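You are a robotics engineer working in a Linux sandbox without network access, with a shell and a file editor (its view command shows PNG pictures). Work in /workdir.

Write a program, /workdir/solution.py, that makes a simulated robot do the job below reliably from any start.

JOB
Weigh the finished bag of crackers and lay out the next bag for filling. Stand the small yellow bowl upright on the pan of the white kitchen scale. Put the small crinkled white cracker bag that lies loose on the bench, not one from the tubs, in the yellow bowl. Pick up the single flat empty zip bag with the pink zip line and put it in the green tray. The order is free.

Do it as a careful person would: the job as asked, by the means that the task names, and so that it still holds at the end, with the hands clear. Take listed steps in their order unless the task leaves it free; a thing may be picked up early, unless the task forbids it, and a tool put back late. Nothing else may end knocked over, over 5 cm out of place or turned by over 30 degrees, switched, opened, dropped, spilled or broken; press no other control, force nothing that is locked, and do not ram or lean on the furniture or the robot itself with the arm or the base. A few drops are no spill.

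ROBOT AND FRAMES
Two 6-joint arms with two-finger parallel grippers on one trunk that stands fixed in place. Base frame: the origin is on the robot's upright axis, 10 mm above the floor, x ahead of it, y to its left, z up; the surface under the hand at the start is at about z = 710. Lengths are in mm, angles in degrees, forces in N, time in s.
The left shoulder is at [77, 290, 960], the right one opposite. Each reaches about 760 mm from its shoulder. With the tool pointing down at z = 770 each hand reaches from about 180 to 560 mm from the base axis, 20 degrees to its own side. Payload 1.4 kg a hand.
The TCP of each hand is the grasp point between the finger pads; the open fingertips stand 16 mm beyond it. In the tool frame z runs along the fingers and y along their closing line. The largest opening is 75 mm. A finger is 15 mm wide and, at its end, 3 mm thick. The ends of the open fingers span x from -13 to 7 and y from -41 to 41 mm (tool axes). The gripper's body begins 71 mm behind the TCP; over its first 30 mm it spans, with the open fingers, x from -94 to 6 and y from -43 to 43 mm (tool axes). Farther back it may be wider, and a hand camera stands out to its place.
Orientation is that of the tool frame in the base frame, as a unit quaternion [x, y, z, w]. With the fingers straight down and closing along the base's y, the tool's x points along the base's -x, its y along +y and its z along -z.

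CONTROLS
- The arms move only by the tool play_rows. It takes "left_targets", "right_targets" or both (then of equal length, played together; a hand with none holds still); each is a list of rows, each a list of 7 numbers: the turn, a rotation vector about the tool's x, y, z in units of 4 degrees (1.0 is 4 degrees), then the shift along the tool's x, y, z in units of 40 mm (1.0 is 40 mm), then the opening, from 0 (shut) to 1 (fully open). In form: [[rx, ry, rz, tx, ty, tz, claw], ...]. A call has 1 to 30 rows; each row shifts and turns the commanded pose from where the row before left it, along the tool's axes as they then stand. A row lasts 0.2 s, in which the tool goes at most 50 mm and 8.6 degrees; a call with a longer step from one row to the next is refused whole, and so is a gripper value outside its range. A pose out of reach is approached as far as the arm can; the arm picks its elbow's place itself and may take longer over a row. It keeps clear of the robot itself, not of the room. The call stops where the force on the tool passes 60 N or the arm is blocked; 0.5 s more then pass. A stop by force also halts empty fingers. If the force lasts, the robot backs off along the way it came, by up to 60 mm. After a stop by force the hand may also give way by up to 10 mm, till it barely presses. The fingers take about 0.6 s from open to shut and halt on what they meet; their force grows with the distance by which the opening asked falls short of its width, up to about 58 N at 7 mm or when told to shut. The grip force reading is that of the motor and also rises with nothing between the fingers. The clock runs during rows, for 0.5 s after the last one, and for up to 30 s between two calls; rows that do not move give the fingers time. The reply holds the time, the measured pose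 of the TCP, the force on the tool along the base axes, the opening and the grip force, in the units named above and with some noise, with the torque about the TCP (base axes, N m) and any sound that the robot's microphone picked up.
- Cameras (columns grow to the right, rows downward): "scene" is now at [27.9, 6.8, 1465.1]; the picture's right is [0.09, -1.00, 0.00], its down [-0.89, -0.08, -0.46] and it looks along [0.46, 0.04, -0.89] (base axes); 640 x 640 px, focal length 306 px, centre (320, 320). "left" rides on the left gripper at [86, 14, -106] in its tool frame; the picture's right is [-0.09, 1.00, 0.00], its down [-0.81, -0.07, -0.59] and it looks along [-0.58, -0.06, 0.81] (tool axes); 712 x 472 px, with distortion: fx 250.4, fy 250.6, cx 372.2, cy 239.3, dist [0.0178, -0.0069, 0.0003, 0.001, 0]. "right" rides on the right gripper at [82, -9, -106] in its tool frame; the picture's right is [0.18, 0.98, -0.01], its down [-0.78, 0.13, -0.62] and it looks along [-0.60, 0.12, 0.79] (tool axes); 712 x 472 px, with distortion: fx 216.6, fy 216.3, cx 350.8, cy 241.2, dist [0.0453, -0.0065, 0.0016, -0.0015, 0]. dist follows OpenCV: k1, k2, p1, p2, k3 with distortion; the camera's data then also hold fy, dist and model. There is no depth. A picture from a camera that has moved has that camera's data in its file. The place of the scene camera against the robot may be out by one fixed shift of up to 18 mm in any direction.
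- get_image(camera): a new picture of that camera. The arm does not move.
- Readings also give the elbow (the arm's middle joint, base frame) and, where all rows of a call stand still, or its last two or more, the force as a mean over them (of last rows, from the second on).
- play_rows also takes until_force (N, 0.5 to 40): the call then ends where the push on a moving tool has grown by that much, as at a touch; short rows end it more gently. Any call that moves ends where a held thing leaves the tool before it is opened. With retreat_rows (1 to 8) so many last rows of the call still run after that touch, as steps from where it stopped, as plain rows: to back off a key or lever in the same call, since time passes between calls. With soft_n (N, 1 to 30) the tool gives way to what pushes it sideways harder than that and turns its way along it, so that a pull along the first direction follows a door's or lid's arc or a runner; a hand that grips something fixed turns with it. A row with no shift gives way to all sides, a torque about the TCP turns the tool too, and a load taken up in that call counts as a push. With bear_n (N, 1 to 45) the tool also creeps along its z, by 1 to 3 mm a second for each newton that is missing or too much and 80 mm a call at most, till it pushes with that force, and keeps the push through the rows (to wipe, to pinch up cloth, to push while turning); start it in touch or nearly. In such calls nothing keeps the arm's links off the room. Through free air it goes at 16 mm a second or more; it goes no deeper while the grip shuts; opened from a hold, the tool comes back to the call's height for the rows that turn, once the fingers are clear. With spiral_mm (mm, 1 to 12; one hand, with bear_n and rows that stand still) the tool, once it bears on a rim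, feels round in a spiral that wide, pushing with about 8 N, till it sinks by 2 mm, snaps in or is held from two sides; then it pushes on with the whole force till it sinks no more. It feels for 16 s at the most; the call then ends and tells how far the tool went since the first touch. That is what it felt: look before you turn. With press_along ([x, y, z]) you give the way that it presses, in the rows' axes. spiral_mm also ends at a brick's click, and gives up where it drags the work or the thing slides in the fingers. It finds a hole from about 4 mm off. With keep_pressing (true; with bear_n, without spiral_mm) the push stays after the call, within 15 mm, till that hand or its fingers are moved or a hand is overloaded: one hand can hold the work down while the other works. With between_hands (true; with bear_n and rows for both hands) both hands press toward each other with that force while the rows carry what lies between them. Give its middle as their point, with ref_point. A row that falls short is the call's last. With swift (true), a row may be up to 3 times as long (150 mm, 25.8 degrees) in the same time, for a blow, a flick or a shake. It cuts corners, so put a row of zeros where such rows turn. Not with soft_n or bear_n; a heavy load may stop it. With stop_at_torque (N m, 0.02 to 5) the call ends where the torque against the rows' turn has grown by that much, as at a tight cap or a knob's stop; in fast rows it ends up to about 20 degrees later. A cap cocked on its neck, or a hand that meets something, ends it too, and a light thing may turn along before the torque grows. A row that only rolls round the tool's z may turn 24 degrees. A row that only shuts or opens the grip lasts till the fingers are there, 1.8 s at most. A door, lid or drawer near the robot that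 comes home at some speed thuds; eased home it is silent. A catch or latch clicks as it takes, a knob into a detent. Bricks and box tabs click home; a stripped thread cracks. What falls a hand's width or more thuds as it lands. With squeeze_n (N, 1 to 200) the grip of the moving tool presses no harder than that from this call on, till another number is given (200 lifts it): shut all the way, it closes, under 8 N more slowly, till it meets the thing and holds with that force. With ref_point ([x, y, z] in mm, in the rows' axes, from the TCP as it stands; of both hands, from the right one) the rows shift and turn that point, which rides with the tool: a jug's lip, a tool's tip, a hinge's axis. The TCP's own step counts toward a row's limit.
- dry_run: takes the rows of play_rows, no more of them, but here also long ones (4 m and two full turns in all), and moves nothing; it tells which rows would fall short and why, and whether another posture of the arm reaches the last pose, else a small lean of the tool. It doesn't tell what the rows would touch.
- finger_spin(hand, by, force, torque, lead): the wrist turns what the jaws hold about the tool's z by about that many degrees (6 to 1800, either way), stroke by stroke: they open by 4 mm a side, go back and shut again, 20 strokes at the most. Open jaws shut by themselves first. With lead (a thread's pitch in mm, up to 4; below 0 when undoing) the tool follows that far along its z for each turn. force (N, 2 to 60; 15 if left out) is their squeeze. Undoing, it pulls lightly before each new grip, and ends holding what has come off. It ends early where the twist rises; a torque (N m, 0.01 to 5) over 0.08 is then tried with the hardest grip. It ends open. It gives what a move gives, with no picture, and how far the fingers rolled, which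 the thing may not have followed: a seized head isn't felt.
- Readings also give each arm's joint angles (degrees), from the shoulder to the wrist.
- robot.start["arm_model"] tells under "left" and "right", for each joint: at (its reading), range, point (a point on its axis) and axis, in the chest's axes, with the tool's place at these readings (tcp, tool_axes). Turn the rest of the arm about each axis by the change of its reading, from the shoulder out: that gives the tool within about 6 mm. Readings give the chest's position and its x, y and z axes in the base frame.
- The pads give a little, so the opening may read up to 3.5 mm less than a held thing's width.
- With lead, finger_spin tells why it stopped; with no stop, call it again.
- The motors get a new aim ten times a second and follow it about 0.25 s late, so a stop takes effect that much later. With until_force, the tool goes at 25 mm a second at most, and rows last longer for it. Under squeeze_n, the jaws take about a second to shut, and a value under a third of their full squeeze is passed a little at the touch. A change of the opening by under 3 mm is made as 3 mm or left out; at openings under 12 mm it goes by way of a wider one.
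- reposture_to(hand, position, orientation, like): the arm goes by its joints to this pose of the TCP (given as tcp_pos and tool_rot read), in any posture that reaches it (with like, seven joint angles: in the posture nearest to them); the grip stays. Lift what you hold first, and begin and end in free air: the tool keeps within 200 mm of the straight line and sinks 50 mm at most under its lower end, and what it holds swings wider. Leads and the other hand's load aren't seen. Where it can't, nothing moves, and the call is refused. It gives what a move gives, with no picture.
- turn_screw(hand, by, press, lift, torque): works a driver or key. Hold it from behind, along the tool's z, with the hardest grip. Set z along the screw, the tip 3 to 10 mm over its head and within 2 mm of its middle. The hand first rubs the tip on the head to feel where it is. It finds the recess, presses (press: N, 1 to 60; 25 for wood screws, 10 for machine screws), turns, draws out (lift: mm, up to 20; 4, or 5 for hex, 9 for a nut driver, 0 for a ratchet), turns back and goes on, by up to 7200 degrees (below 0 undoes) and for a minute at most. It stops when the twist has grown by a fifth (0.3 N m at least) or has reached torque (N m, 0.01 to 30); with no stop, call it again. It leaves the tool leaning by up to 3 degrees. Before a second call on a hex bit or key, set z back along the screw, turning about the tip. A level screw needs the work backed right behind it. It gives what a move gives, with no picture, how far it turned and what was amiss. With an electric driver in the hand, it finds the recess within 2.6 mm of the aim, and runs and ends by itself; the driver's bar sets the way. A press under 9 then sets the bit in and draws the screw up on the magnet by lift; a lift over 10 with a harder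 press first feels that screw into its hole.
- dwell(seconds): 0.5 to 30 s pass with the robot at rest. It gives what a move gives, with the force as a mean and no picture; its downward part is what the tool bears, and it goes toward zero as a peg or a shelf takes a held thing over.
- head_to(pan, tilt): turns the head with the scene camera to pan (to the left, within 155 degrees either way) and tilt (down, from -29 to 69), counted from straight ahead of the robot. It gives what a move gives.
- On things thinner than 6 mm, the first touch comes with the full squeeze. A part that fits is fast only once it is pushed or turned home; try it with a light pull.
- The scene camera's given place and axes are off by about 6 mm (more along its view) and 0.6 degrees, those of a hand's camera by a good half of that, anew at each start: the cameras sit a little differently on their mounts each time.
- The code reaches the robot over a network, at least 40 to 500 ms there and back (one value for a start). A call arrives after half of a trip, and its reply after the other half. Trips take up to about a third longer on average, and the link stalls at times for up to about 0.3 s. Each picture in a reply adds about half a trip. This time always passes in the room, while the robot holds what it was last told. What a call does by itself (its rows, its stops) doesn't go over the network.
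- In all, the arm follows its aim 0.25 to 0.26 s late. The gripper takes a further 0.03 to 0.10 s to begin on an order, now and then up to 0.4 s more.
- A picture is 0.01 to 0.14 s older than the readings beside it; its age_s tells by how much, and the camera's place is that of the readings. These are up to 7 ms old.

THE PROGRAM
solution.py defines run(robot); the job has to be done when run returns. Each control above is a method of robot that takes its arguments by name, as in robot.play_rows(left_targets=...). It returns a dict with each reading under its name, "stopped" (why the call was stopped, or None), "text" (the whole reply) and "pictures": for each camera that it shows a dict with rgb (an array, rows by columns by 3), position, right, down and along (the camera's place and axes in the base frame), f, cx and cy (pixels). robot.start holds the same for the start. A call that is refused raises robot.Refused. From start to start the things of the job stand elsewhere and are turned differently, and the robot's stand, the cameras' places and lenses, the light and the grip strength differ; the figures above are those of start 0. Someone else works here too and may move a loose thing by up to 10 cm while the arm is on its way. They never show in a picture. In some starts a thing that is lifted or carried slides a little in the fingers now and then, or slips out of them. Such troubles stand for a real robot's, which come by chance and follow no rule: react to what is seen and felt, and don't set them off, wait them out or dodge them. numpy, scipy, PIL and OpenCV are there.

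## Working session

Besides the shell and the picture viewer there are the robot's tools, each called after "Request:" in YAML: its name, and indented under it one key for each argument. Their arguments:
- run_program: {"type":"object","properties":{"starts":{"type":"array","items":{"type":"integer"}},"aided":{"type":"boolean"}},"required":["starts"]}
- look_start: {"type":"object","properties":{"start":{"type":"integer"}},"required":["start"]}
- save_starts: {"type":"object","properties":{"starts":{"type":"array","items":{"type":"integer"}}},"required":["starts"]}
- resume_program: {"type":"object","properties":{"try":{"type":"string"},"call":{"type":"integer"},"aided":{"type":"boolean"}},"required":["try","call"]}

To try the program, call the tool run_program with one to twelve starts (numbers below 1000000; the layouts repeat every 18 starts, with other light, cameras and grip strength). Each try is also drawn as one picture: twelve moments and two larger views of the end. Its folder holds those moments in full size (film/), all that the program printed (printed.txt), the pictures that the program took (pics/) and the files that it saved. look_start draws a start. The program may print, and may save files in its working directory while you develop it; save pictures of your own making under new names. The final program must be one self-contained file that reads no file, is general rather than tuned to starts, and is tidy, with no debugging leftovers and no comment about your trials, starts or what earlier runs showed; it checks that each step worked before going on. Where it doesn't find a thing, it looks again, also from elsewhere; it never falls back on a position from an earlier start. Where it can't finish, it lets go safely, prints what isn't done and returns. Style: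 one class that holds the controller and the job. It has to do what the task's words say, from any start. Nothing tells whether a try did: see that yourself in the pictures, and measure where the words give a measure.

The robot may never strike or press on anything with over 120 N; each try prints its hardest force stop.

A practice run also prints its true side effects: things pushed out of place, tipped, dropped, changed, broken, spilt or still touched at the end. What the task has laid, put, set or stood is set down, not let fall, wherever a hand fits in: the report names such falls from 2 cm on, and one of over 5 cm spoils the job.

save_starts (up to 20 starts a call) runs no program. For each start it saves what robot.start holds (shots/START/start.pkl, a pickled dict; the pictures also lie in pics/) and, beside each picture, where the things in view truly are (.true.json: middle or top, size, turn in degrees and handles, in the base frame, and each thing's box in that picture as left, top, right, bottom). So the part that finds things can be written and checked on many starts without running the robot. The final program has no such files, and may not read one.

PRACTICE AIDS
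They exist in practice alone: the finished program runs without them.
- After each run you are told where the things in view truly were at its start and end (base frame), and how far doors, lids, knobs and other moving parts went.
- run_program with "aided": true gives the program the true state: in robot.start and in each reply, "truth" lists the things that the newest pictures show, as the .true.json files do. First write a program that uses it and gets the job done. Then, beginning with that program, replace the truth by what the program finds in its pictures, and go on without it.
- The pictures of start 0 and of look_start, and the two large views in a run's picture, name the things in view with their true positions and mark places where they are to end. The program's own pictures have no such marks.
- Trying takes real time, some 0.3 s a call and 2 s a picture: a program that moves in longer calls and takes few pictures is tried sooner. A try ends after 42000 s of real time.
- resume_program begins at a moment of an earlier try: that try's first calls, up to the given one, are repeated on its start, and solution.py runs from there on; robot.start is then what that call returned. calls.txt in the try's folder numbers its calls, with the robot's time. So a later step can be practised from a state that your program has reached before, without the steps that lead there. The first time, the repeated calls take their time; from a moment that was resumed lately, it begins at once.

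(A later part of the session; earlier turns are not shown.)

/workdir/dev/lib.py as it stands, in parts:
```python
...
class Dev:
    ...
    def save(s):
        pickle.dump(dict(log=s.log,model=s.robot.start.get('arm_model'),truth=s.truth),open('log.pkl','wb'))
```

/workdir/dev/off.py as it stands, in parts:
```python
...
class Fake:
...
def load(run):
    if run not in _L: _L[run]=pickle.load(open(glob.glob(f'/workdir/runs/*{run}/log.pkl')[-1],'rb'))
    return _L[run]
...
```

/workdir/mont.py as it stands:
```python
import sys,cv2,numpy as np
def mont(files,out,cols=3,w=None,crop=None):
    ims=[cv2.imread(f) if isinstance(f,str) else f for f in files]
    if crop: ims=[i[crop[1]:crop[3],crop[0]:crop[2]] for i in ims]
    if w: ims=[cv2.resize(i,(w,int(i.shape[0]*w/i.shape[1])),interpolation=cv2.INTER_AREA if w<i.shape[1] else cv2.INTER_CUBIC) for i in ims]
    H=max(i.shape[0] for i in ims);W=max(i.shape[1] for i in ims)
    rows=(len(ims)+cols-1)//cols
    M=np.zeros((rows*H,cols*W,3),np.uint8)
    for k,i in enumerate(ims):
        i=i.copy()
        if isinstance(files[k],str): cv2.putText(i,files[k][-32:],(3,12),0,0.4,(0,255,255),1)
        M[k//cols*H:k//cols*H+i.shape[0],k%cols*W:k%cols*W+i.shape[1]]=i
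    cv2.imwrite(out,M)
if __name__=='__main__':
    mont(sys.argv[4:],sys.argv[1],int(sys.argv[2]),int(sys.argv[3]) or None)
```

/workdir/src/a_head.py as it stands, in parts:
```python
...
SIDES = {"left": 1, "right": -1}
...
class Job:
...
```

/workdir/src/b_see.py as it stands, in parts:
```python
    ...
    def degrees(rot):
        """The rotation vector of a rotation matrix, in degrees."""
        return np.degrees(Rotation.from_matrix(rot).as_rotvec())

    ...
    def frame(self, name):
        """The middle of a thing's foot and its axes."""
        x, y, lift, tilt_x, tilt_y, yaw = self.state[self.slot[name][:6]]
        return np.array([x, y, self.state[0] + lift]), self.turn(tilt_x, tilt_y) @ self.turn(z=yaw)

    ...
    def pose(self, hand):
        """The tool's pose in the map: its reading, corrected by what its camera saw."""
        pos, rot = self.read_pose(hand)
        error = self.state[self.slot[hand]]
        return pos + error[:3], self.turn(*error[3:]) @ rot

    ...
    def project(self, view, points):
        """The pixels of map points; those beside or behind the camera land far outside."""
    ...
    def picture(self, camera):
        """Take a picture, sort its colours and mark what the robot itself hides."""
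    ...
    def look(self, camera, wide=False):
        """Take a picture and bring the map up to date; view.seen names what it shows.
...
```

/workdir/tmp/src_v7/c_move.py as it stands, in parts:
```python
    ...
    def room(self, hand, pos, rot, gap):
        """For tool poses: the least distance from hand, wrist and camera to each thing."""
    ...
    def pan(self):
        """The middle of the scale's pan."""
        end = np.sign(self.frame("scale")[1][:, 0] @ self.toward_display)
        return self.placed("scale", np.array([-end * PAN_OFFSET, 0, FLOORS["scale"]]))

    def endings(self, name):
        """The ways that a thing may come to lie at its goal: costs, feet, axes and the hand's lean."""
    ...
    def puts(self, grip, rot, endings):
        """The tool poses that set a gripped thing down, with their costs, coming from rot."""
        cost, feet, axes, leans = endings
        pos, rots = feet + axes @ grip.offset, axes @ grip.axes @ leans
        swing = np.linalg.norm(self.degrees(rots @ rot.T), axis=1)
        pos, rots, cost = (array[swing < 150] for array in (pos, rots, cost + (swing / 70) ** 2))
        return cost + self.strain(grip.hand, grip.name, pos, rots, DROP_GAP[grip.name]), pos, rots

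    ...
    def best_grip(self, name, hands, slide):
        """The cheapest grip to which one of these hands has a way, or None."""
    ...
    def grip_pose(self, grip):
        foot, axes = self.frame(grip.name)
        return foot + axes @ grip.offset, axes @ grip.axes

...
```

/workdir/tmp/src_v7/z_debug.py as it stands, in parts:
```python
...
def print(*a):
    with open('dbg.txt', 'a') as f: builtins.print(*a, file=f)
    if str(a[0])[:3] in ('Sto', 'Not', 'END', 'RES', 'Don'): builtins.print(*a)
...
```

View /workdir/tmp/v81001.png

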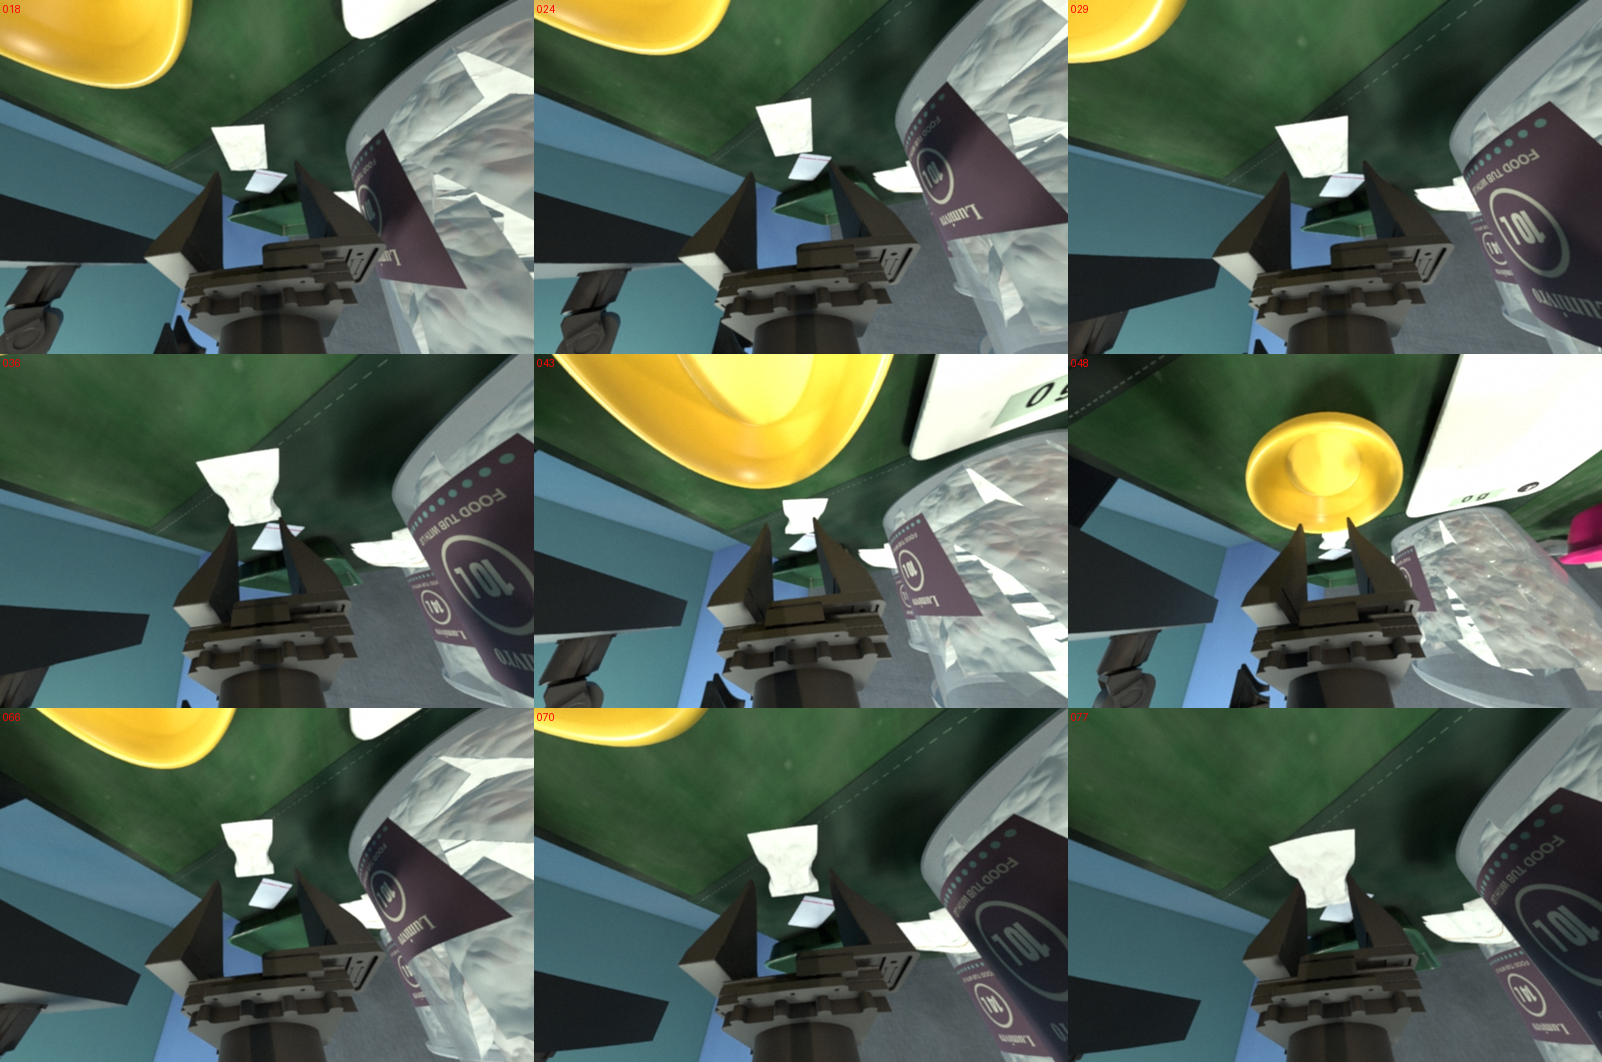

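```bash
cd /workdir && cat src/c_move.py
```

```text
    # ------------------------------------------------------------------ moving

    def tool(self, yaw, pitch=0.0, roll=0.0):
        """Fingers down, turned by yaw, leaning sideways by roll and pointing ahead by pitch."""
        return self.turn(z=yaw) @ self.turn(y=180) @ self.turn(x=roll) @ self.turn(y=-pitch)

    def rows(self, hand, poses, step):
        """The rows that take a hand from where it is through these poses of the map."""
        pos, rot = self.read_pose(hand)
        error = self.state[self.slot[hand]]
        rows = []
        for goal_pos, goal_rot in poses:
            shift = goal_pos - error[:3] - pos
            twist = self.degrees(rot.T @ self.turn(*error[3:]).T @ goal_rot)
            count = 1 + int(max(np.linalg.norm(shift), 5 * np.linalg.norm(twist)) / step)
            for _ in range(count):
                row = [*twist / count / 4, *shift @ rot / count / 40, self.gap[hand] / FULL_GAP]
                rows.append([float(value) for value in row])
                rot = rot @ self.turn(*twist / count)
            pos = pos + shift
        return rows

    def play(self, hand, rows, **options):
        for first in range(0, len(rows), 30):
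            self.reading = self.robot.play_rows(**{f"{hand}_targets": rows[first:first + 30]}, **options)
            if self.reading["stopped"]:
                raise RuntimeError(f"the {hand} hand stopped: {self.reading['stopped']}")

    def move(self, hand, pos, rot, step=30.0, within=8.0, rounds=5):
        """Go straight to a pose, and make up for the soft joints' lag till it is that near."""
        for _ in range(rounds):
            self.play(hand, self.rows(hand, [(pos, rot)], step))
            here, axes = self.pose(hand)
            if max(np.linalg.norm(pos - here), 2 * np.linalg.norm(self.degrees(rot @ axes.T))) < within:
                return
            if self.reading[f"{hand}_wrist_force"][2] > MOST_PUSH:
                break
        if np.linalg.norm(pos - here) > within + 12:
            raise RuntimeError(f"the {hand} hand does not get to its pose")

    def rise(self, hand, height, step=15.0):
        """Go straight up, if need be, to that height over the bench."""
        pos, rot = self.pose(hand)
        if pos[2] < self.state[0] + height - 8:
            self.move(hand, np.r_[pos[:2], self.state[0] + height], rot, step)

    def finger_rows(self, hand, gap, stages):
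        """The rows that take the fingers to an opening while the tool stands still."""
        gaps = [*np.linspace(self.gap[hand], gap, stages + 1)[1:], gap]
        self.gap[hand] = gap
        return [[0, 0, 0, 0, 0, 0, float(each) / FULL_GAP] for each in gaps]

    def fingers(self, hand, gap, stages=1, squeeze=200):
        self.play(hand, self.finger_rows(hand, gap, stages), squeeze_n=squeeze)

    def press(self, hand, force, pos, rot, gap):
        """Bear straight down with that force; keeping it up, go to a pose and then to an opening."""
        options = {"bear_n": force, "press_along": (-rot[2]).tolist(), "squeeze_n": 200}
        self.play(hand, self.finger_rows(hand, self.gap[hand], 13), **options)
        rows = self.rows(hand, [(np.r_[pos[:2], self.pose(hand)[0][2]], rot)], 8)
        rows += self.finger_rows(hand, self.gap[hand], 5) + self.finger_rows(hand, gap, 4)
        self.play(hand, rows, **options)

    def between(self, start, end, count):
        """Evenly spaced poses on the straight way from one pose to another."""
        twist = self.degrees(end[1] @ start[1].T)
        return [(start[0] + part * (end[0] - start[0]), self.turn(*part * twist) @ start[1])
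                for part in np.arange(1, count + 1) / count]

    def route(self, hand, pos, rot, then=()):
        """The poses by which a hand gets to a pose, round the tub and the trunk, or None."""
        start, end = self.pose(hand), (pos, rot)
        middle, half = self.between(start, end, 2)[0]
        for ahead, higher in ((0, 0), (-40, 0), (50, 0), (-80, 0), (100, 20), (-120, 20), (0, 70)):
            via = (middle + [ahead, 0, higher], half)
            way = [start] + self.between(start, via, 8) + self.between(via, end, 8)
            rooms = self.room(hand, *map(np.array, zip(*way)), self.gap[hand])
            poses = [via, end] if ahead or higher else [end]
            if all(rooms[name].min() >= min(ROOM[name][0] + 15, rooms[name][0] - 3, rooms[name][-1] - 3)
                   for name in {"tub", "trunk"} & set(rooms)) and self.reaches(hand, [*poses, *then]):
                return poses
        return None

    def travel(self, hand, pos, rot, within=8.0):
        poses = self.route(hand, pos, rot)
        if not poses:
            raise RuntimeError(f"the {hand} hand has no clear way")
        for pose in poses:
            self.move(hand, *pose, within=within)

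    def park(self, hand):
        """Take a hand up and out to its side, clear of the work and of the head's view."""
        rest = np.array([270.0, 460.0 * SIDES[hand], 1000.0])
        if np.linalg.norm(self.pose(hand)[0] - rest) > 60:
            self.rise(hand, 105)
            self.travel(hand, rest, self.tool(0), within=40)
            self.state[self.slot[hand]] *= 0.7  # only part of a reading error outlasts so long a move
            self.last_view.pop(hand, None)

    # ---------------------------------------------------------------- planning

    def wrist(self, hand, pos, rot):
        """For tool poses: the wrist motor's place and way, the arm's stretch and the hand's twist."""
        centre = pos + rot @ [-44, 0, -166]
        out = (centre - [60, 300 * SIDES[hand], 0]) * [1, 1, 0]
        out /= np.linalg.norm(out, axis=1)[:, None]
        side = np.cross(UP, out)
        motor = np.cross(rot[:, :, 2], side)
        motor /= np.linalg.norm(motor, axis=1)[:, None]
        shoulder = [60, 300 * SIDES[hand], 960] + 20 * out
        stretch = np.linalg.norm(centre + 74 * np.cross(motor, side) - shoulder, axis=1)
        twist = np.degrees(np.arccos(np.sum(-motor * rot[:, :, 0], axis=1).clip(-1, 1)))
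        return centre, motor, stretch, twist

    def room(self, hand, pos, rot, gap):
        """For tool poses: the least distance from hand, wrist and camera to each thing."""
        part = np.linspace(0, 1, 12)[:, None, None]
        points = [(solid[:4] + part * (solid[4:] - solid[:4])).reshape(-1, 3) for solid in self.gripper(gap)]
        balls = np.array([(-44, 0, z, 36) for z in range(-120, -261, -20)] + [(85, 0, -108, 34)])
        local = np.concatenate(points + [balls[:, :3]])
        centre, motor = self.wrist(hand, pos, rot)[:2]
        world = np.concatenate([pos[:, None] + local @ rot.transpose(0, 2, 1), (centre + 72 * motor)[:, None]], 1)
        radius = np.r_[np.zeros(len(local) - len(balls)), balls[:, 3], 36]
        plate = (np.abs(world - PLATE[0]) - PLATE[1]).clip(0)
        rooms = {"trunk": (np.linalg.norm(plate, axis=2) - radius).min(1)}
        rooms["bench"] = (world[..., 2] - radius)[:, radius > 0].min(1) - self.state[0]
        for name in self.known & set(ROOM):
            foot, axes = self.frame(name)
            at = (world - foot) @ axes
            low, high = sorted(SHAPES[name], key=lambda ring: ring[3])
            level = ((at[..., 2] - low[3]) / (high[3] - low[3])).clip(0, 1)
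            beside = (1 - level) * self.beyond(low, at) + level * self.beyond(high, at)
            if name in ("bowl", "tray"):
                within = np.where(radius > 0, np.abs(beside), -beside) - 5
                beside = np.where(self.outside(name, pos)[:, None] < -20, within, beside)
            over = at[..., 2] - high[3]
            apart = np.hypot(beside.clip(0), over.clip(0)) + np.maximum(beside, over).clip(max=0)
            rooms[name] = (apart - radius).min(1)
        return rooms

    def strain(self, hand, name, pos, rot, gap):
        """For tool poses at a thing: a cost for tight room and reach, infinite past their limits."""
        worst = np.zeros(len(pos))
        for shift in (0, -HOVER * rot[:, :, 2], 75 * UP):
            stretch, twist = self.wrist(hand, pos + shift, rot)[2:]
            cost = (np.maximum(stretch - 465, 230 - stretch).clip(0) / 25) ** 2 + (twist / 75) ** 4
            cost[(stretch > 508) | (twist > 108)] = np.inf
            fit = np.isfinite(cost + worst)
            for other, room in self.room(hand, (pos + shift)[fit], rot[fit], gap).items():
                if other != name and (name, other) != ("bowl", "cracker bag"):
                    least, liked = ROOM[other]
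                    cost[fit] += np.where(room < least, np.inf, 8 * ((liked - room).clip(0) / (liked - least)) ** 2)
            worst = np.maximum(worst, cost)
        return worst

    def grips(self, name, slide):
        """The ways to hold a thing: a cost, and the tool's place and axes in the thing's frame."""
        if slide:
            top = max(ring[3] for ring in SHAPES[name])
            for along, across, yaw, pitch, roll in product(
                    (0, -17, 17, -33, 33), (0, -18, 18), range(0, 360, 24), (10, 26), (0, -22, 22)):
                rot = self.tool(yaw, pitch, roll)
                cost = (along / 30) ** 2 + (across / 15) ** 2 + (pitch / 30) ** 2 + abs(roll) / 30
                yield cost, [along, across, top] - rot @ [5, 0, FINGERTIP], rot
        elif name == "cracker bag":
            for flip, skew, pitch, along in product(
                    (0, 180), (0, -8, 8, -14, 14), (0, 12, 24, 34), (0, -12, 12)):
                rot = self.tool(flip + skew, pitch)
                cost = (skew / 6) ** 2 + abs(along) / 6 + ((pitch - 10) / 16) ** 2
                yield cost, [along, 0, 2 - rot[2] @ [7, 0, FINGERTIP]], rot
        elif name == "bowl":
            for bearing, side, pitch in product(range(0, 360, 15), (1, -1), (0, 12, 24)):
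                out = self.turn(z=bearing)[:, 0]
                cost = (pitch / 16) ** 2
                if "cracker bag" in self.known:
                    cost += max(8 - self.outside("cracker bag", self.placed("bowl", 42 * out)), 0) / 4
                yield cost, 60.5 * out + 36 * UP, self.tool(bearing - 90 * side, pitch, 30 * side)
        elif not self.caught(name):
            for along, across, yaw, pitch in product(
                    (0, -11, 11, -22, 22), (0, -11, 11), range(0, 360, 15), (3, 12, 20, 28)):
                rot = self.tool(yaw, pitch)
                cost = (along / 16) ** 2 + (across / 10) ** 2 + abs(yaw % 180 - 90) / 18 + ((pitch - 11) / 10) ** 2
                tips = [along, across] + np.outer((-0.5, 0.5), rot[:2, 1]) * self.take_gap[name]
                if self.beyond(SHAPES[name][0], tips).max() < -4:
                    yield cost, [along, across, 1] - rot @ [5, 0, FINGERTIP], rot

    def caught(self, name):
        """Whether a bag lies partly under the tray."""
        edge = self.placed(name, self.contour(SHAPES[name][0]))
        return self.outside("tray", edge).min() < -26 and self.outside("tray", edge).max() > 0

    def off_bench(self, place):
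        """How far a place lies off the ground between the things, where there is sure to be bench."""
        hull = cv2.convexHull(np.float32(list(self.first_place.values())))
        return max(-cv2.pointPolygonTest(hull, place[:2].tolist(), True), 0)

    def way_out(self, name):
        """The shift that brings a thing best into the open and into easy reach."""
        foot = self.frame(name)[0]

        def ease(way):
            room = min(self.outside(other, foot + way) for other in self.known - {name})
            far = np.linalg.norm((foot + way)[:2] - BOTH_REACH)
            return min(room, 90) - far / 4 - 3 * self.off_bench(foot + way)

        return max((SLIDE * self.turn(z=bearing)[:, 0] for bearing in range(0, 360, 15)), key=ease)

    def pan(self):
        """The middle of the scale's pan."""
        end = np.sign(self.frame("scale")[1][:, 0] @ self.toward_display)
        return self.placed("scale", np.array([-end * PAN_OFFSET, 0, FLOORS["scale"]]))

    def endings(self, name):
        """The ways that a thing may come to lie at its goal: costs, feet, axes and the hand's lean."""
        if name == "bowl":
            feet = [(0, self.pan())]
        elif name == "cracker bag":
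            feet = [(0, self.placed("bowl", FLOORS["bowl"] * UP))]
        else:
            spots = np.array(list(product((0, -50, 50, -95, 95), (0, -48, 48), [FLOORS["tray"] + 7])))
            feet = [(np.sum((spot[:2] / [70, 40]) ** 2) + self.off_bench(foot) / 15, foot)
                    for spot, foot in zip(spots, self.placed("tray", spots))]
        leans = [0] if name == "bowl" else [0, -12, 12] if name == "cracker bag" else [0, -10, 10, -20]
        ways = [(cost + abs(lean) / 8, foot + abs(lean) / 4 * UP, self.turn(z=yaw), self.turn(y=lean))
                for (cost, foot), lean, yaw in product(feet, leans, range(0, 360, 15))]
        return tuple(map(np.array, zip(*ways)))

    def puts(self, grip, rot, endings):
        """The tool poses that set a gripped thing down, with their costs, coming from rot."""
        cost, feet, axes, leans = endings
        pos, rots = feet + axes @ grip.offset, axes @ grip.axes @ leans
        swing = np.linalg.norm(self.degrees(rots @ rot.T), axis=1)
        pos, rots, cost = (array[swing < 150] for array in (pos, rots, cost + (swing / 70) ** 2))
        return cost + self.strain(grip.hand, grip.name, pos, rots, DROP_GAP[grip.name]), pos, rots

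    def reaches(self, hand, poses):
        """Whether the robot itself says that the hand can go through these poses."""
        try:
            reply = self.robot.dry_run(**{f"{hand}_targets": self.rows(hand, poses, 120)})
        except self.robot.Refused:
            return False
        return "fall short" not in reply["text"]

    def plans(self, name, hand, slide, bound):
        """The grips by which a hand can take a thing and bring it away, at less than that cost."""
        ways = [way for way in self.grips(name, slide) if way[0] < bound]
        if not ways:
            return
        cost, offsets, turns = map(np.array, zip(*ways))
        foot, axes = self.frame(name)
        pos, rots, endings = foot + offsets @ axes.T, axes @ turns, self.endings(name)
        gap = 0.0 if slide else self.take_gap[name]
        swing = np.linalg.norm(self.degrees(rots @ self.pose(hand)[1].T), axis=1)
        cost += self.strain(hand, name, pos, rots, gap) + swing.clip(max=30) / 30
        if slide:
            cost += self.strain(hand, name, pos + self.way_out(name), rots, gap)
        for old in self.tried:
            if (old.name, old.hand, old.slide) == (name, hand, slide):
                cost += np.linalg.norm(self.degrees(turns @ old.axes.T), axis=1) < 20
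        for k in np.argsort(cost)[:25 if name == "zip bag" else None]:
            if not cost[k] < bound:
                break
            grip = SimpleNamespace(hand=hand, name=name, offset=offsets[k], axes=turns[k], gap=gap,
                                   slide=slide, awkward=cost[k] > 6)
            grip.cost = cost[k] + (0 if slide else self.puts(grip, rots[k], endings)[0].min())
            if grip.cost < bound:
                bound = min(bound, grip.cost + 1.5)
                yield grip

    def best_grip(self, name, hands, slide):
        """The cheapest grip to which one of these hands has a way, or None."""
        found = []
        for hand in hands:
            found += self.plans(name, hand, slide, min((grip.cost + 1.5 for grip in found), default=np.inf))
        for grip in sorted(found, key=lambda grip: grip.cost)[:25]:
            pos, rot = self.grip_pose(grip)
            if self.route(grip.hand, pos - HOVER * rot[:, 2], rot, then=[(pos, rot)]):
                return grip
        return None

    def plan(self, name, hands):
        """How to take hold of a thing. A bag that lies awkwardly is slid into the open first.

        The cracker bag waits with that till the bowl has had its turn, as the trouble may lie there.
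        """
        grip = self.best_grip(name, hands, slide=False)
        awkward = {"zip bag": not grip or grip.awkward and name not in self.slid,
                   "cracker bag": not grip and "bowl" in self.handled}
        if awkward.get(name):
            grip = self.best_grip(name, hands, slide=True) or grip
        if not grip:
            raise RuntimeError(f"no hand has a clear way to take the {name} to the {GOALS[name]}")
        return grip

    def grip_pose(self, grip):
        foot, axes = self.frame(grip.name)
        return foot + axes @ grip.offset, axes @ grip.axes

    def cramped(self, grip):
        """Whether a grip has no room any more, where the thing and its goal are now."""
        pos, rot = self.grip_pose(grip)
        if not grip.slide and np.isinf(self.puts(grip, rot, self.endings(grip.name))[0]).all():
            return True
        return np.isinf(self.strain(grip.hand, grip.name, pos[None], rot[None], grip.gap)[0])

    def held_frame(self):
        pos, rot = self.pose(self.load.hand)
        axes = rot @ self.load.axes.T
        return pos - axes @ self.load.offset, axes
```

```bash
cd /workdir && cat src/z_debug.py mk.sh dev/off.py tmp/marg.py; cat dev/ed.py
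```

```text
import pickle, time
np.set_printoptions(precision=1, suppress=True, linewidth=200)
TN = {'bowl': 'small yellow bowl', 'scale': 'kitchen scale', 'cracker bag': 'fresh cracker bag', 'zip bag': 'empty zip bag', 'tray': 'green tray'}
import builtins
def print(*a):
    with open('dbg.txt', 'a') as f: builtins.print(*a, file=f)
    if str(a[0])[:3] in ('Sto', 'Not', 'END', 'RES', 'Don'): builtins.print(*a)
class Spy:
    def __init__(s, robot):
        s.r = robot; s.start = robot.start; s.Refused = robot.Refused; s.truth = {}; s.tr(robot.start); s.calls = 0
    def tr(s, r):
        for o in r.get('truth', []): s.truth[o['name']] = o
    def __getattr__(s, n):
        def f(**k):
            r = getattr(s.r, n)(**k); s.tr(r); s.last = r; s.calls += 1
            if n == 'dry_run' and 'short' in r['text']: print('   dry:', r['text'][27:110])
            return r
        return f
class Dbg(Job):
    n = 0
    def __init__(s, r): super().__init__(r); s.log = []
    def ypr(s, R):
        e = Rotation.from_matrix(R @ s.turn(y=180)).as_euler('ZXY', degrees=True); return np.array([e[0], -e[2], -e[1]]).round(0)
    def look(s, camera, wide=False):
        import copy
        pre = {k: copy.deepcopy(v) for k, v in s.__dict__.items() if k not in ('robot', 'log', 'reading')}
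        v = super().look(camera, wide); pic = s.robot.last['pictures'][camera]
        s.log.append(dict(cam=camera, wide=wide, pic=pic, pre=pre, read={k: x for k, x in s.reading.items() if k not in ('pictures', 'truth', 'text')}, truth=dict(s.robot.truth)))
        im = pic['rgb'][:, :, ::-1].copy()
        cv2.drawContours(im, cv2.findContours(v.hidden.astype(np.uint8), cv2.RETR_LIST, cv2.CHAIN_APPROX_SIMPLE)[0], -1, (120, 60, 0), 1)
        for n in s.known:
            for u in s.project(v, s.placed(n, s.contour(SHAPES[n][0])))[::2]:
                cv2.circle(im, tuple(u.round().astype(int).tolist()), 1, ((0, 0, 255) if n != 'zip bag' else (255, 0, 0)) if n in v.seen else (0, 255, 255), -1)
        if camera == 'scene': im = cv2.resize(im[110:428, 80:560], (712, 472))
        cv2.putText(im, f'{s.n} {camera}', (3, 20), 0, .7, (0, 255, 255), 2); cv2.imwrite(f'v{s.n:03d}.jpg', im)
        t = f"{s.reading['time']:.0f} LOOK {s.n} {camera} z{s.state[0]:.0f} e{s.state[s.slot[camera]]}"
        for n in v.seen:
            x = s.state[s.slot[n]]; t += f" {n[:2]}({x[0]:.0f},{x[1]:.0f},{x[5]:.0f}" + (f" h{x[2]:.0f} t{x[3]:.0f},{x[4]:.0f}" if abs(x[2:5]).max() > 2 else '') + ')'
        print(t); s.n += 1
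        return v
    def move(s, hand, pos, rot, *a, **k):
        c = s.robot.calls
        try: super().move(hand, pos, rot, *a, **k)
        finally:
            p, R = s.pose(hand); print(f"  mv {hand[0]} {(pos - s.state[0] * UP).round(0)} {s.ypr(rot)} x{s.robot.calls - c} err {p - pos} {s.degrees(R @ rot.T)} F{np.round(s.reading[hand + '_wrist_force'])} g{s.reading[hand + '_finger_gap']}")
    def press(s, hand, *a, **k):
        p = s.pose(hand)[0]; super().press(hand, *a, **k); print('  press', a[0], a[3], s.ypr(a[2]), s.pose(hand)[0] - p, 'z', (s.pose(hand)[0][2] - s.state[0]).round(1), s.ypr(s.pose(hand)[1]), s.reading[hand + '_wrist_force'], 'g', s.reading[hand + '_finger_gap'])
    def follow_bowl(s, v):
        super().follow_bowl(v); print('  bowl', s.state[s.slot['bowl'][:5]], 'off', s.load.offset)

    def fingers(s, hand, gap, *a, **k):
        super().fingers(hand, gap, *a, **k); print('  fingers', gap, s.reading[hand + '_finger_gap'], s.reading[hand + '_grasp_force'])
    def plan(s, name, hands, *a, **k):
        t = time.time(); g = super().plan(name, hands, *a, **k); p, R = s.grip_pose(g)
        print(f'PLAN {name} {"SLIDE " * g.slide}{g.hand} cost {g.cost:.1f} off {g.offset} ypr {s.ypr(R)} loc {s.ypr(g.axes)}', {n[:2]: int(r[0]) for n, r in s.room(g.hand, p[None], R[None], g.gap).items() if r[0] < 60}, f'{time.time() - t:.1f}s'); return g
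    def calibrate(s, hand, v):
        super().calibrate(hand, v); print('MOUNT', hand, s.mount[hand])
def run(robot):
    j = Dbg(Spy(robot))
    try: j.work()
    finally:
        print('END time', j.reading['time'], 'calls', j.robot.calls); pickle.dump(j.log, open('log.pkl', 'wb'))
#!/bin/sh
# sh mk.sh        -> debug build ; sh mk.sh final -> clean build ; sh mk.sh FILE -> debug + experiment
cd /workdir
if [ "$1" = final ]; then cat src/a_head.py src/b_see.py src/c_move.py src/d_job.py | grep -v '#DEV' > solution.py
else cat src/a_head.py src/b_see.py src/c_move.py src/d_job.py src/z_debug.py $1 > solution.py; fi
python3 -m py_compile solution.py
import sys; sys.path[:0]=['/workdir','/workdir/dev']
import pickle,glob,time,numpy as np,cv2
from mont import mont
exec(''.join(open(f'/workdir/src/{n}.py').read() for n in('a_head','b_see','c_move','d_job')))
np.set_printoptions(precision=1,suppress=True,linewidth=200)
def truth(T):
    o={}
    for k,n in(('bowl','small yellow bowl'),('scale','kitchen scale'),('cracker bag','fresh cracker bag')): o[k]=np.array([*T[n]['centre'][:2],T[n].get('yaw',0)+90])
    C=np.array(T['empty zip bag']['own_corners']); e=C[2]+C[3]-C[0]-C[1]; o['zip bag']=np.array([*C.mean(0)[:2],np.degrees(np.arctan2(e[1],e[0]))])
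    t=T['green tray']; o['tray']=np.array([*t.get('top',t.get('centre'))[:2],t.get('yaw',0)])
    return o,T['small yellow bowl']['foot_top_z'][0]
class Fake:
    def __init__(s,L,run=None):
        s.start=dict(L[0]['read']); s.start['pictures']={}
        if run:
            for c in('scene','left','right'):
                f=sorted(glob.glob(f'/workdir/runs/*{run}/pics/*_{c}.png'))
                s.start['pictures'][c]={'rgb':cv2.imread(f[0])[:,:,::-1]}
    def get_image(s,camera): return {'pictures':{camera:s.e['pic']}}
def draw(j,v,rgb):
    im=rgb[:,:,::-1].copy(); im[v.hidden]=im[v.hidden]//2+np.uint8([60,0,0])
    for n in j.known:
        for r in SHAPES[n][:1+(n=='tub')]:
            for u in j.project(v,j.placed(n,j.contour(r)))[::2]: cv2.circle(im,tuple(u.round().astype(int).tolist()),1,((0,0,255) if n!='zip bag' else (255,0,0)) if n in v.seen else (0,255,255),-1)
    return im
def replay(f,cb):
    L=pickle.load(open(f,'rb'))['log']; r=Fake(L); j=Job(r)
    for i,e in enumerate(L):
        r.e=e; j.reading=e['read']; v=j.look(e['cam']); cb(j,v,e,i,L)
import copy
def truth_fit(j,v,T,z):
    k=copy.copy(j); k.state=j.state.copy(); c=k.slot[v.camera]
    names=[n for n in T if n!='tray']; ref=[n for n in v.seen if n in names]
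    if ref: k.state[c[:2]]+=np.mean([T[n][:2]-k.state[k.slot[n][:2]] for n in ref],0)
    k.state[c[2]]+=z-k.state[0]; k.state[0]=z
    for n in T: k.state[k.slot[n]]=[*T[n][:2],0,0,0,T[n][2],0,0]
    for span in(10,7,5,3,3,3):
        cover={n:k.silhouette(v,n,1) for n in list(T)+['tub']}; H=np.diag([.003]*3+[.03]*3); g=-H@k.state[c]
        for n in names:
            fo=k.edges(v,n,np.any([v.hidden]+[cover[o] for o in cover if o!=n and n!='bowl'],0),span)
            if len(fo[0])<5: continue
            m=k.misfit(v,n,*fo); J=np.zeros((len(m),6))
            for a,i in enumerate(c):
                k.state[i]+=.01; J[:,a]=(k.misfit(v,n,*fo)-m)/.01; k.state[i]-=.01
            w=1/(1+(m/span*4)**2); H+=J.T*w@J; g-=J.T*w@m
        k.state[c]+=np.linalg.solve(H,g)
    return k
_L={}
def load(run):
    if run not in _L: _L[run]=pickle.load(open(glob.glob(f'/workdir/runs/*{run}/log.pkl')[-1],'rb'))
    return _L[run]
def job(run,i):
    L=load(run); e=L[i]; r=Fake(L,run); r.e=e; j=Job(r); j.__dict__.update({k:x for k,x in copy.deepcopy(e['pre']).items() if k!='gain'}); j.reading=e['read']; j.slid=j.slid if isinstance(j.slid,set) else set(); return j,e
def redo(run,i):
    j,e=job(run,i); v=j.look(e['cam'],e.get('wide',False))
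    print(run,i,e['cam'],j.state[j.slot[e['cam']]],[(n[:2],*j.state[j.slot[n][[0,1,5]]].round().astype(int).tolist()) for n in v.seen],{n[:2]:round(float(s.score),2) for n,s in getattr(v,'spots',{}).items()},[(*b.xy.astype(int).tolist(),b.yaw,round(float(b.score),2),round(float(b.pink),3)) for b in v.bags])
    return j,v,e
def masks(v):
    m=np.zeros((*v.white.shape,3),np.uint8); m[v.green]=(0,90,0); m[v.yellow]=(0,220,220); m[v.white]=255; return m
exec(open('dev/off.py').read())
import json
F=pickle.load(open('tmp/first.pkl','rb'))
def tru(s):
    T={}
    for c in ('scene','left','right'):
        t=json.load(open(f'/workdir/shots/{s%18}/pics/000_{c}.true.json')); t=t if isinstance(t,list) else t.get('things',t)
        for o in t: T[o['name']]=np.array(o.get('centre',o.get('top'))[:2])
    return {k:T[n] for k,n in (('bowl','small yellow bowl'),('scale','kitchen scale'),('tray','green tray'),('cracker bag','fresh cracker bag'),('zip bag','empty zip bag')) if n in T}
class J(Job):
    def best_place(s,scores,weights):
        b=Job.best_place(scores,weights)
        m=np.max([scores[y]*weights[y] for y in scores],0); far=np.linalg.norm(GRID-b.xy,axis=2)>110
        b.second=(m*far).max()/.75; b.at=GRID[np.unravel_index((m*far).argmax(),m.shape)]; return b
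if __name__=='__main__':
  for s,(r,e) in sorted(F.items(),key=lambda k:k[0]%18)[int(sys.argv[1])::2]:
    rb=Fake([e],r); rb.e=e; j=J(rb); j.reading=e['read']; T=tru(s)
    v=j.picture('scene'); v.wide=True; v.before=j.state.copy(); j.gauge(v); j.spot_things(v); j.spot_bags(v)
    print('%2d'%(s%18),'%4d'%s,' '.join(f"{n[:2]} {b.score*b.weight/.75:.2f}/{b.second:.2f}"+('!!' if n in T and np.linalg.norm(T[n]-b.xy)>50 else '') for n,b in v.spots.items()),[f'{b.score:.2f}:{b.pink:.3f}' for b in v.bags],[n for n in BAGS if n in T and (n not in j.known or np.linalg.norm(j.frame(n)[0][:2]-T[n])>45)])
class F:
    def __init__(s,n): s.p=f'/workdir/src/{n}.py'; s.t=open(s.p).read()
    def __enter__(s): return s
    def __exit__(s,e,*a):
        if e is None: open(s.p,'w').write(s.t)
    def rep(s,a,b):
        assert a in s.t,a; s.t=s.t.replace(a,b)
    def fn(s,name,new):
        import re
        i=s.t.index(f'    def {name}('); m=re.search(r'\n(    def |    @|    # ---|\ndef )',s.t[i:]); k=i+m.start()+1 if m else len(s.t)
        s.t=s.t[:i]+(new.strip('\n')+'\n\n' if new else '')+s.t[k:]
```

```bash
cd /workdir && cat > tmp/pc.py <<'E'
exec(open('dev/off.py').read())
F=pickle.load(open('tmp/first.pkl','rb'))
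seen=set()
for s,(r,e) in sorted(F.items(),key=lambda k:k[0]%18):
    if s%18 in seen and s%18!=3: continue
    seen.add(s%18)
    if (s%18)%2!=int(sys.argv[1]): continue
    rb=Fake([e],r); rb.e=e; j=Job(rb); j.reading=e['read']; j.reaches=lambda *a:True
    j.look('scene',True)
    out=[]
    for on in (0,1):
        if on:
            j.state[j.slot['bowl'][:3]]=[*j.pan()[:2],18]
        g=j.best_grip('cracker bag',SIDES,False)
        if not g: out.append('none'); continue
        p,R=j.grip_pose(g); c,P,Rs=j.puts(g,R,j.endings('cracker bag')); k=c.argmin()
        rm=j.room(g.hand,P[k][None],Rs[k][None],64)
        out.append(f"{g.hand[0]} {g.cost:.1f} put {c[k]:.1f} n{np.isfinite(c).sum()} lean {np.degrees(np.arccos(-Rs[k][2,2])):.0f} "+str({n[:2]:int(x[0]) for n,x in rm.items() if x[0]<40 and n!='cracker bag'}))
        if not on: b=j.frame('bowl')[0][:2].round()
    print(s%18,s,b,' || '.join(out),flush=True)
E
python3 tmp/pc.py 0 > tmp/o0 & python3 tmp/pc.py 1 > tmp/o1; wait; cat tmp/o0 tmp/o1 | sort -n
python3 -c "
from PIL import Image, ImageDraw
import glob,os
fs=[f for f in sorted(glob.glob('runs/055_start81003/pics/*_left.png')) if 150<int(os.path.basename(f)[:3])<218]
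W=Image.new('RGB',(445*4,295*3))
for i,f in enumerate(fs[:12]):
    im=Image.open(f).convert('RGB').resize((445,295),Image.LANCZOS)
    ImageDraw.Draw(im).text((3,3),os.path.basename(f)[:3],fill='red')
    W.paste(im,((i%4)*445,(i//4)*295))
W.save('tmp/v81003.png')
"
```

```text
0 18 [324. 155.] l 0.8 put 0.1 n37 lean 12 {'bo': 8} || l 0.7 put 0.0 n38 lean 12 {'bo': 8, 'sc': 12}
1 19 [328. 138.] l 1.3 put 0.1 n38 lean 12 {'bo': 8} || l 1.9 put 0.7 n32 lean 12 {'bo': 8, 'tu': 37, 'sc': 12}
2 38 [308.  35.] l 6.1 put 0.0 n27 lean 24 {'bo': 11} || l 6.2 put 0.1 n35 lean 24 {'bo': 11, 'sc': 12}
3 111 [214.  83.] r 13.3 put 7.1 n2 lean 36 {'tr': 22, 'be': 34, 'bo': 4} || l 2.1 put 0.3 n34 lean 24 {'bo': 11, 'sc': 12}
3 2019 [226.  88.] l 6.3 put 4.5 n5 lean 24 {'tr': 21, 'bo': 11} || l 2.1 put 0.3 n33 lean 24 {'bo': 11, 'sc': 12}
3 2037 [232.  94.] l 4.6 put 3.3 n8 lean 12 {'tr': 27, 'bo': 8} || l 2.1 put 0.3 n33 lean 24 {'bo': 11, 'sc': 12}
3 39 [223.  81.] l 7.9 put 6.1 n3 lean 24 {'tr': 17, 'bo': 11} || l 2.1 put 0.3 n34 lean 24 {'bo': 11, 'sc': 12}
3 57 [217.  96.] r 11.5 put 6.0 n4 lean 36 {'tr': 25, 'be': 34, 'bo': 4} || l 2.1 put 0.3 n33 lean 24 {'bo': 11, 'sc': 12}
3 7005 [214.  87.] l 13.0 put 8.0 n2 lean 12 {'tr': 25, 'bo': 0} || l 2.1 put 0.3 n33 lean 24 {'bo': 11, 'sc': 12}
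3 7023 [224.  85.] l 7.6 put 5.8 n3 lean 24 {'tr': 18, 'bo': 11} || l 2.1 put 0.3 n33 lean 24 {'bo': 11, 'sc': 12}
4 22 [317. 144.] r 1.8 put 0.0 n26 lean 24 {'bo': 11} || l 4.6 put 1.2 n27 lean 24 {'bo': 11, 'sc': 12}
5 23 [347. 204.] l 0.6 put 0.0 n41 lean 12 {'bo': 8} || l 1.7 put 1.2 n28 lean 12 {'bo': 8, 'tu': 36, 'sc': 12}
6 24 [277.  53.] l 1.1 put 0.0 n28 lean 12 {'bo': 8} || l 1.3 put 0.3 n38 lean 12 {'bo': 8, 'sc': 12}
7 25 [377. 111.] l 7.5 put 0.1 n38 lean 24 {'bo': 6} || l 6.5 put 0.1 n33 lean 34 {'bo': 7, 'sc': 12}
8 26 [307. 124.] r 1.2 put 0.2 n28 lean 12 {'bo': 8} || l 2.4 put 0.4 n33 lean 12 {'bo': 8, 'sc': 12}
9 27 [313.  49.] r 1.2 put 0.0 n36 lean 12 {'bo': 8} || l 2.8 put 0.7 n32 lean 24 {'bo': 11, 'sc': 12}
10 28 [294.  91.] l 1.2 put 0.1 n30 lean 12 {'bo': 8} || l 1.8 put 0.0 n34 lean 24 {'bo': 11, 'sc': 12}
11 29 [304. 156.] l 1.1 put 0.1 n35 lean 12 {'bo': 8} || l 1.1 put 0.1 n40 lean 12 {'bo': 8, 'sc': 12}
12 66 [312. 111.] r 0.9 put 0.3 n29 lean 12 {'bo': 8} || l 2.3 put 0.0 n39 lean 12 {'bo': 8, 'sc': 12}
13 31 [246.  87.] l 1.2 put 0.1 n15 lean 12 {'bo': 8} || l 1.6 put 0.6 n34 lean 12 {'bo': 8, 'sc': 12}
14 32 [284. 104.] l 3.8 put 1.6 n20 lean 24 {'bo': 11} || l 2.9 put 0.7 n29 lean 24 {'bo': 11, 'sc': 12}
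15 33 [253. 142.] r 1.3 put 0.0 n13 lean 12 {'bo': 8} || l 2.3 put 0.5 n31 lean 24 {'bo': 11, 'sc': 12}
16 34 [306.  99.] r 1.0 put 0.0 n34 lean 12 {'bo': 8} || l 6.9 put 0.1 n35 lean 12 {'bo': 8, 'sc': 12}
17 35 [297. 161.] l 1.2 put 0.1 n31 lean 12 {'bo': 8} || l 1.9 put 0.1 n28 lean 24 {'bo': 11, 'sc': 12}
```

View /workdir/tmp/v81003.png

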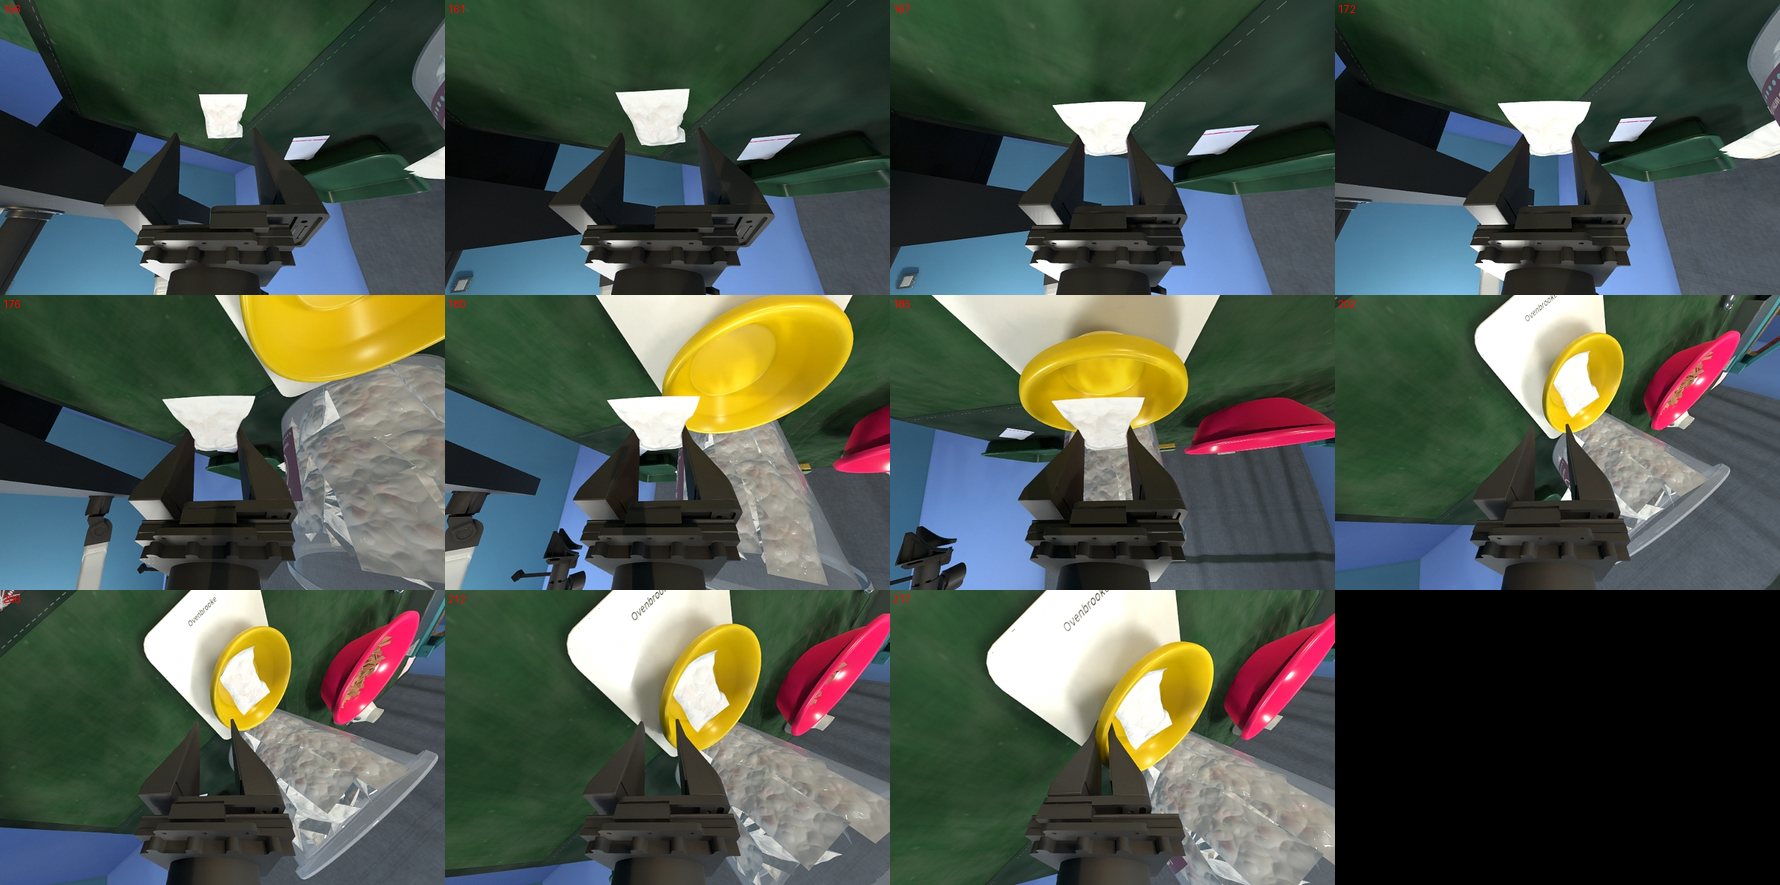

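```bash
cd /workdir && cat > tmp/ld.py <<'E'
exec(open('dev/off.py').read())
import os,json
rows=[]
def feats(j,v,pos,rot):
    o=[]
    for xs,z in ((range(-25,1,5),8),(range(5,26,5),14),(range(20,36,5),18)):
        patch=np.array(list(product(xs,range(-15,16,5),[z])))
        o.append(map_coordinates(v.white.view(np.uint8),j.project(v,pos+patch@rot.T).T[::-1],order=0).mean())
    return o
for f in sorted(glob.glob('runs/05[0-4]_*/log.pkl')+glob.glob('runs/04[6-9]_*/log.pkl')):
    run=f.split('/')[1]
    try: L=pickle.load(open(f,'rb'))
    except Exception: continue
    for i,e in enumerate(L):
        g=e['pre'].get('load')
        if g and g.name=='cracker bag' and e['cam']==g.hand:
            r=Fake(L,run); r.e=e; j=Job(r); j.__dict__.update({k:x for k,x in copy.deepcopy(e['pre']).items() if k!='gain'}); j.reading=e['read']
            v=j.picture(g.hand); pos,rot=j.pose(g.hand); c=j.project(v,pos+rot@[5,0,12]).round().astype(int)
            im=e['pic']['rgb'][:,:,::-1].copy()
            for p in product((-25,0,5,25,35),(-15,15)): cv2.circle(im,tuple(j.project(v,pos+rot@[*p,8 if p[0]<=0 else 14 if p[0]<30 else 18]).round().astype(int).tolist()),2,(0,0,255),-1)
            rows.append((run,i,feats(j,v,pos,rot),im[max(c[1]-110,0):c[1]+70,c[0]-100:c[0]+100].copy()))
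pickle.dump(rows,open('tmp/ld.pkl','wb'))
A=np.array([r[2] for r in rows]); print(len(A)); 
for k in range(3): print(np.percentile(A[:,k],[0,1,2,5,10,25,50])*100)
rows.sort(key=lambda r:min(r[2][:2]))
W=np.zeros((180*4,200*8,3),np.uint8)
for n,r in enumerate(rows[:32]):
    im=cv2.resize(r[3],(200,180)); cv2.putText(im,r[0][9:]+f':{r[1]} '+' '.join('%d'%(100*x) for x in r[2]),(2,12),0,.42,(0,255,255),1); W[n//8*180:n//8*180+180,n%8*200:n%8*200+200]=im
cv2.imwrite('tmp/ld.png',W)
E
python3 tmp/ld.py
```

```text
113
[ 66.7  66.7  67.2  69.   77.1 100.  100. ]
[ 80.   80.   81.4 100.  100.  100.  100. ]
[  3.6  25.   25.   33.6 100.  100.  100. ]
```

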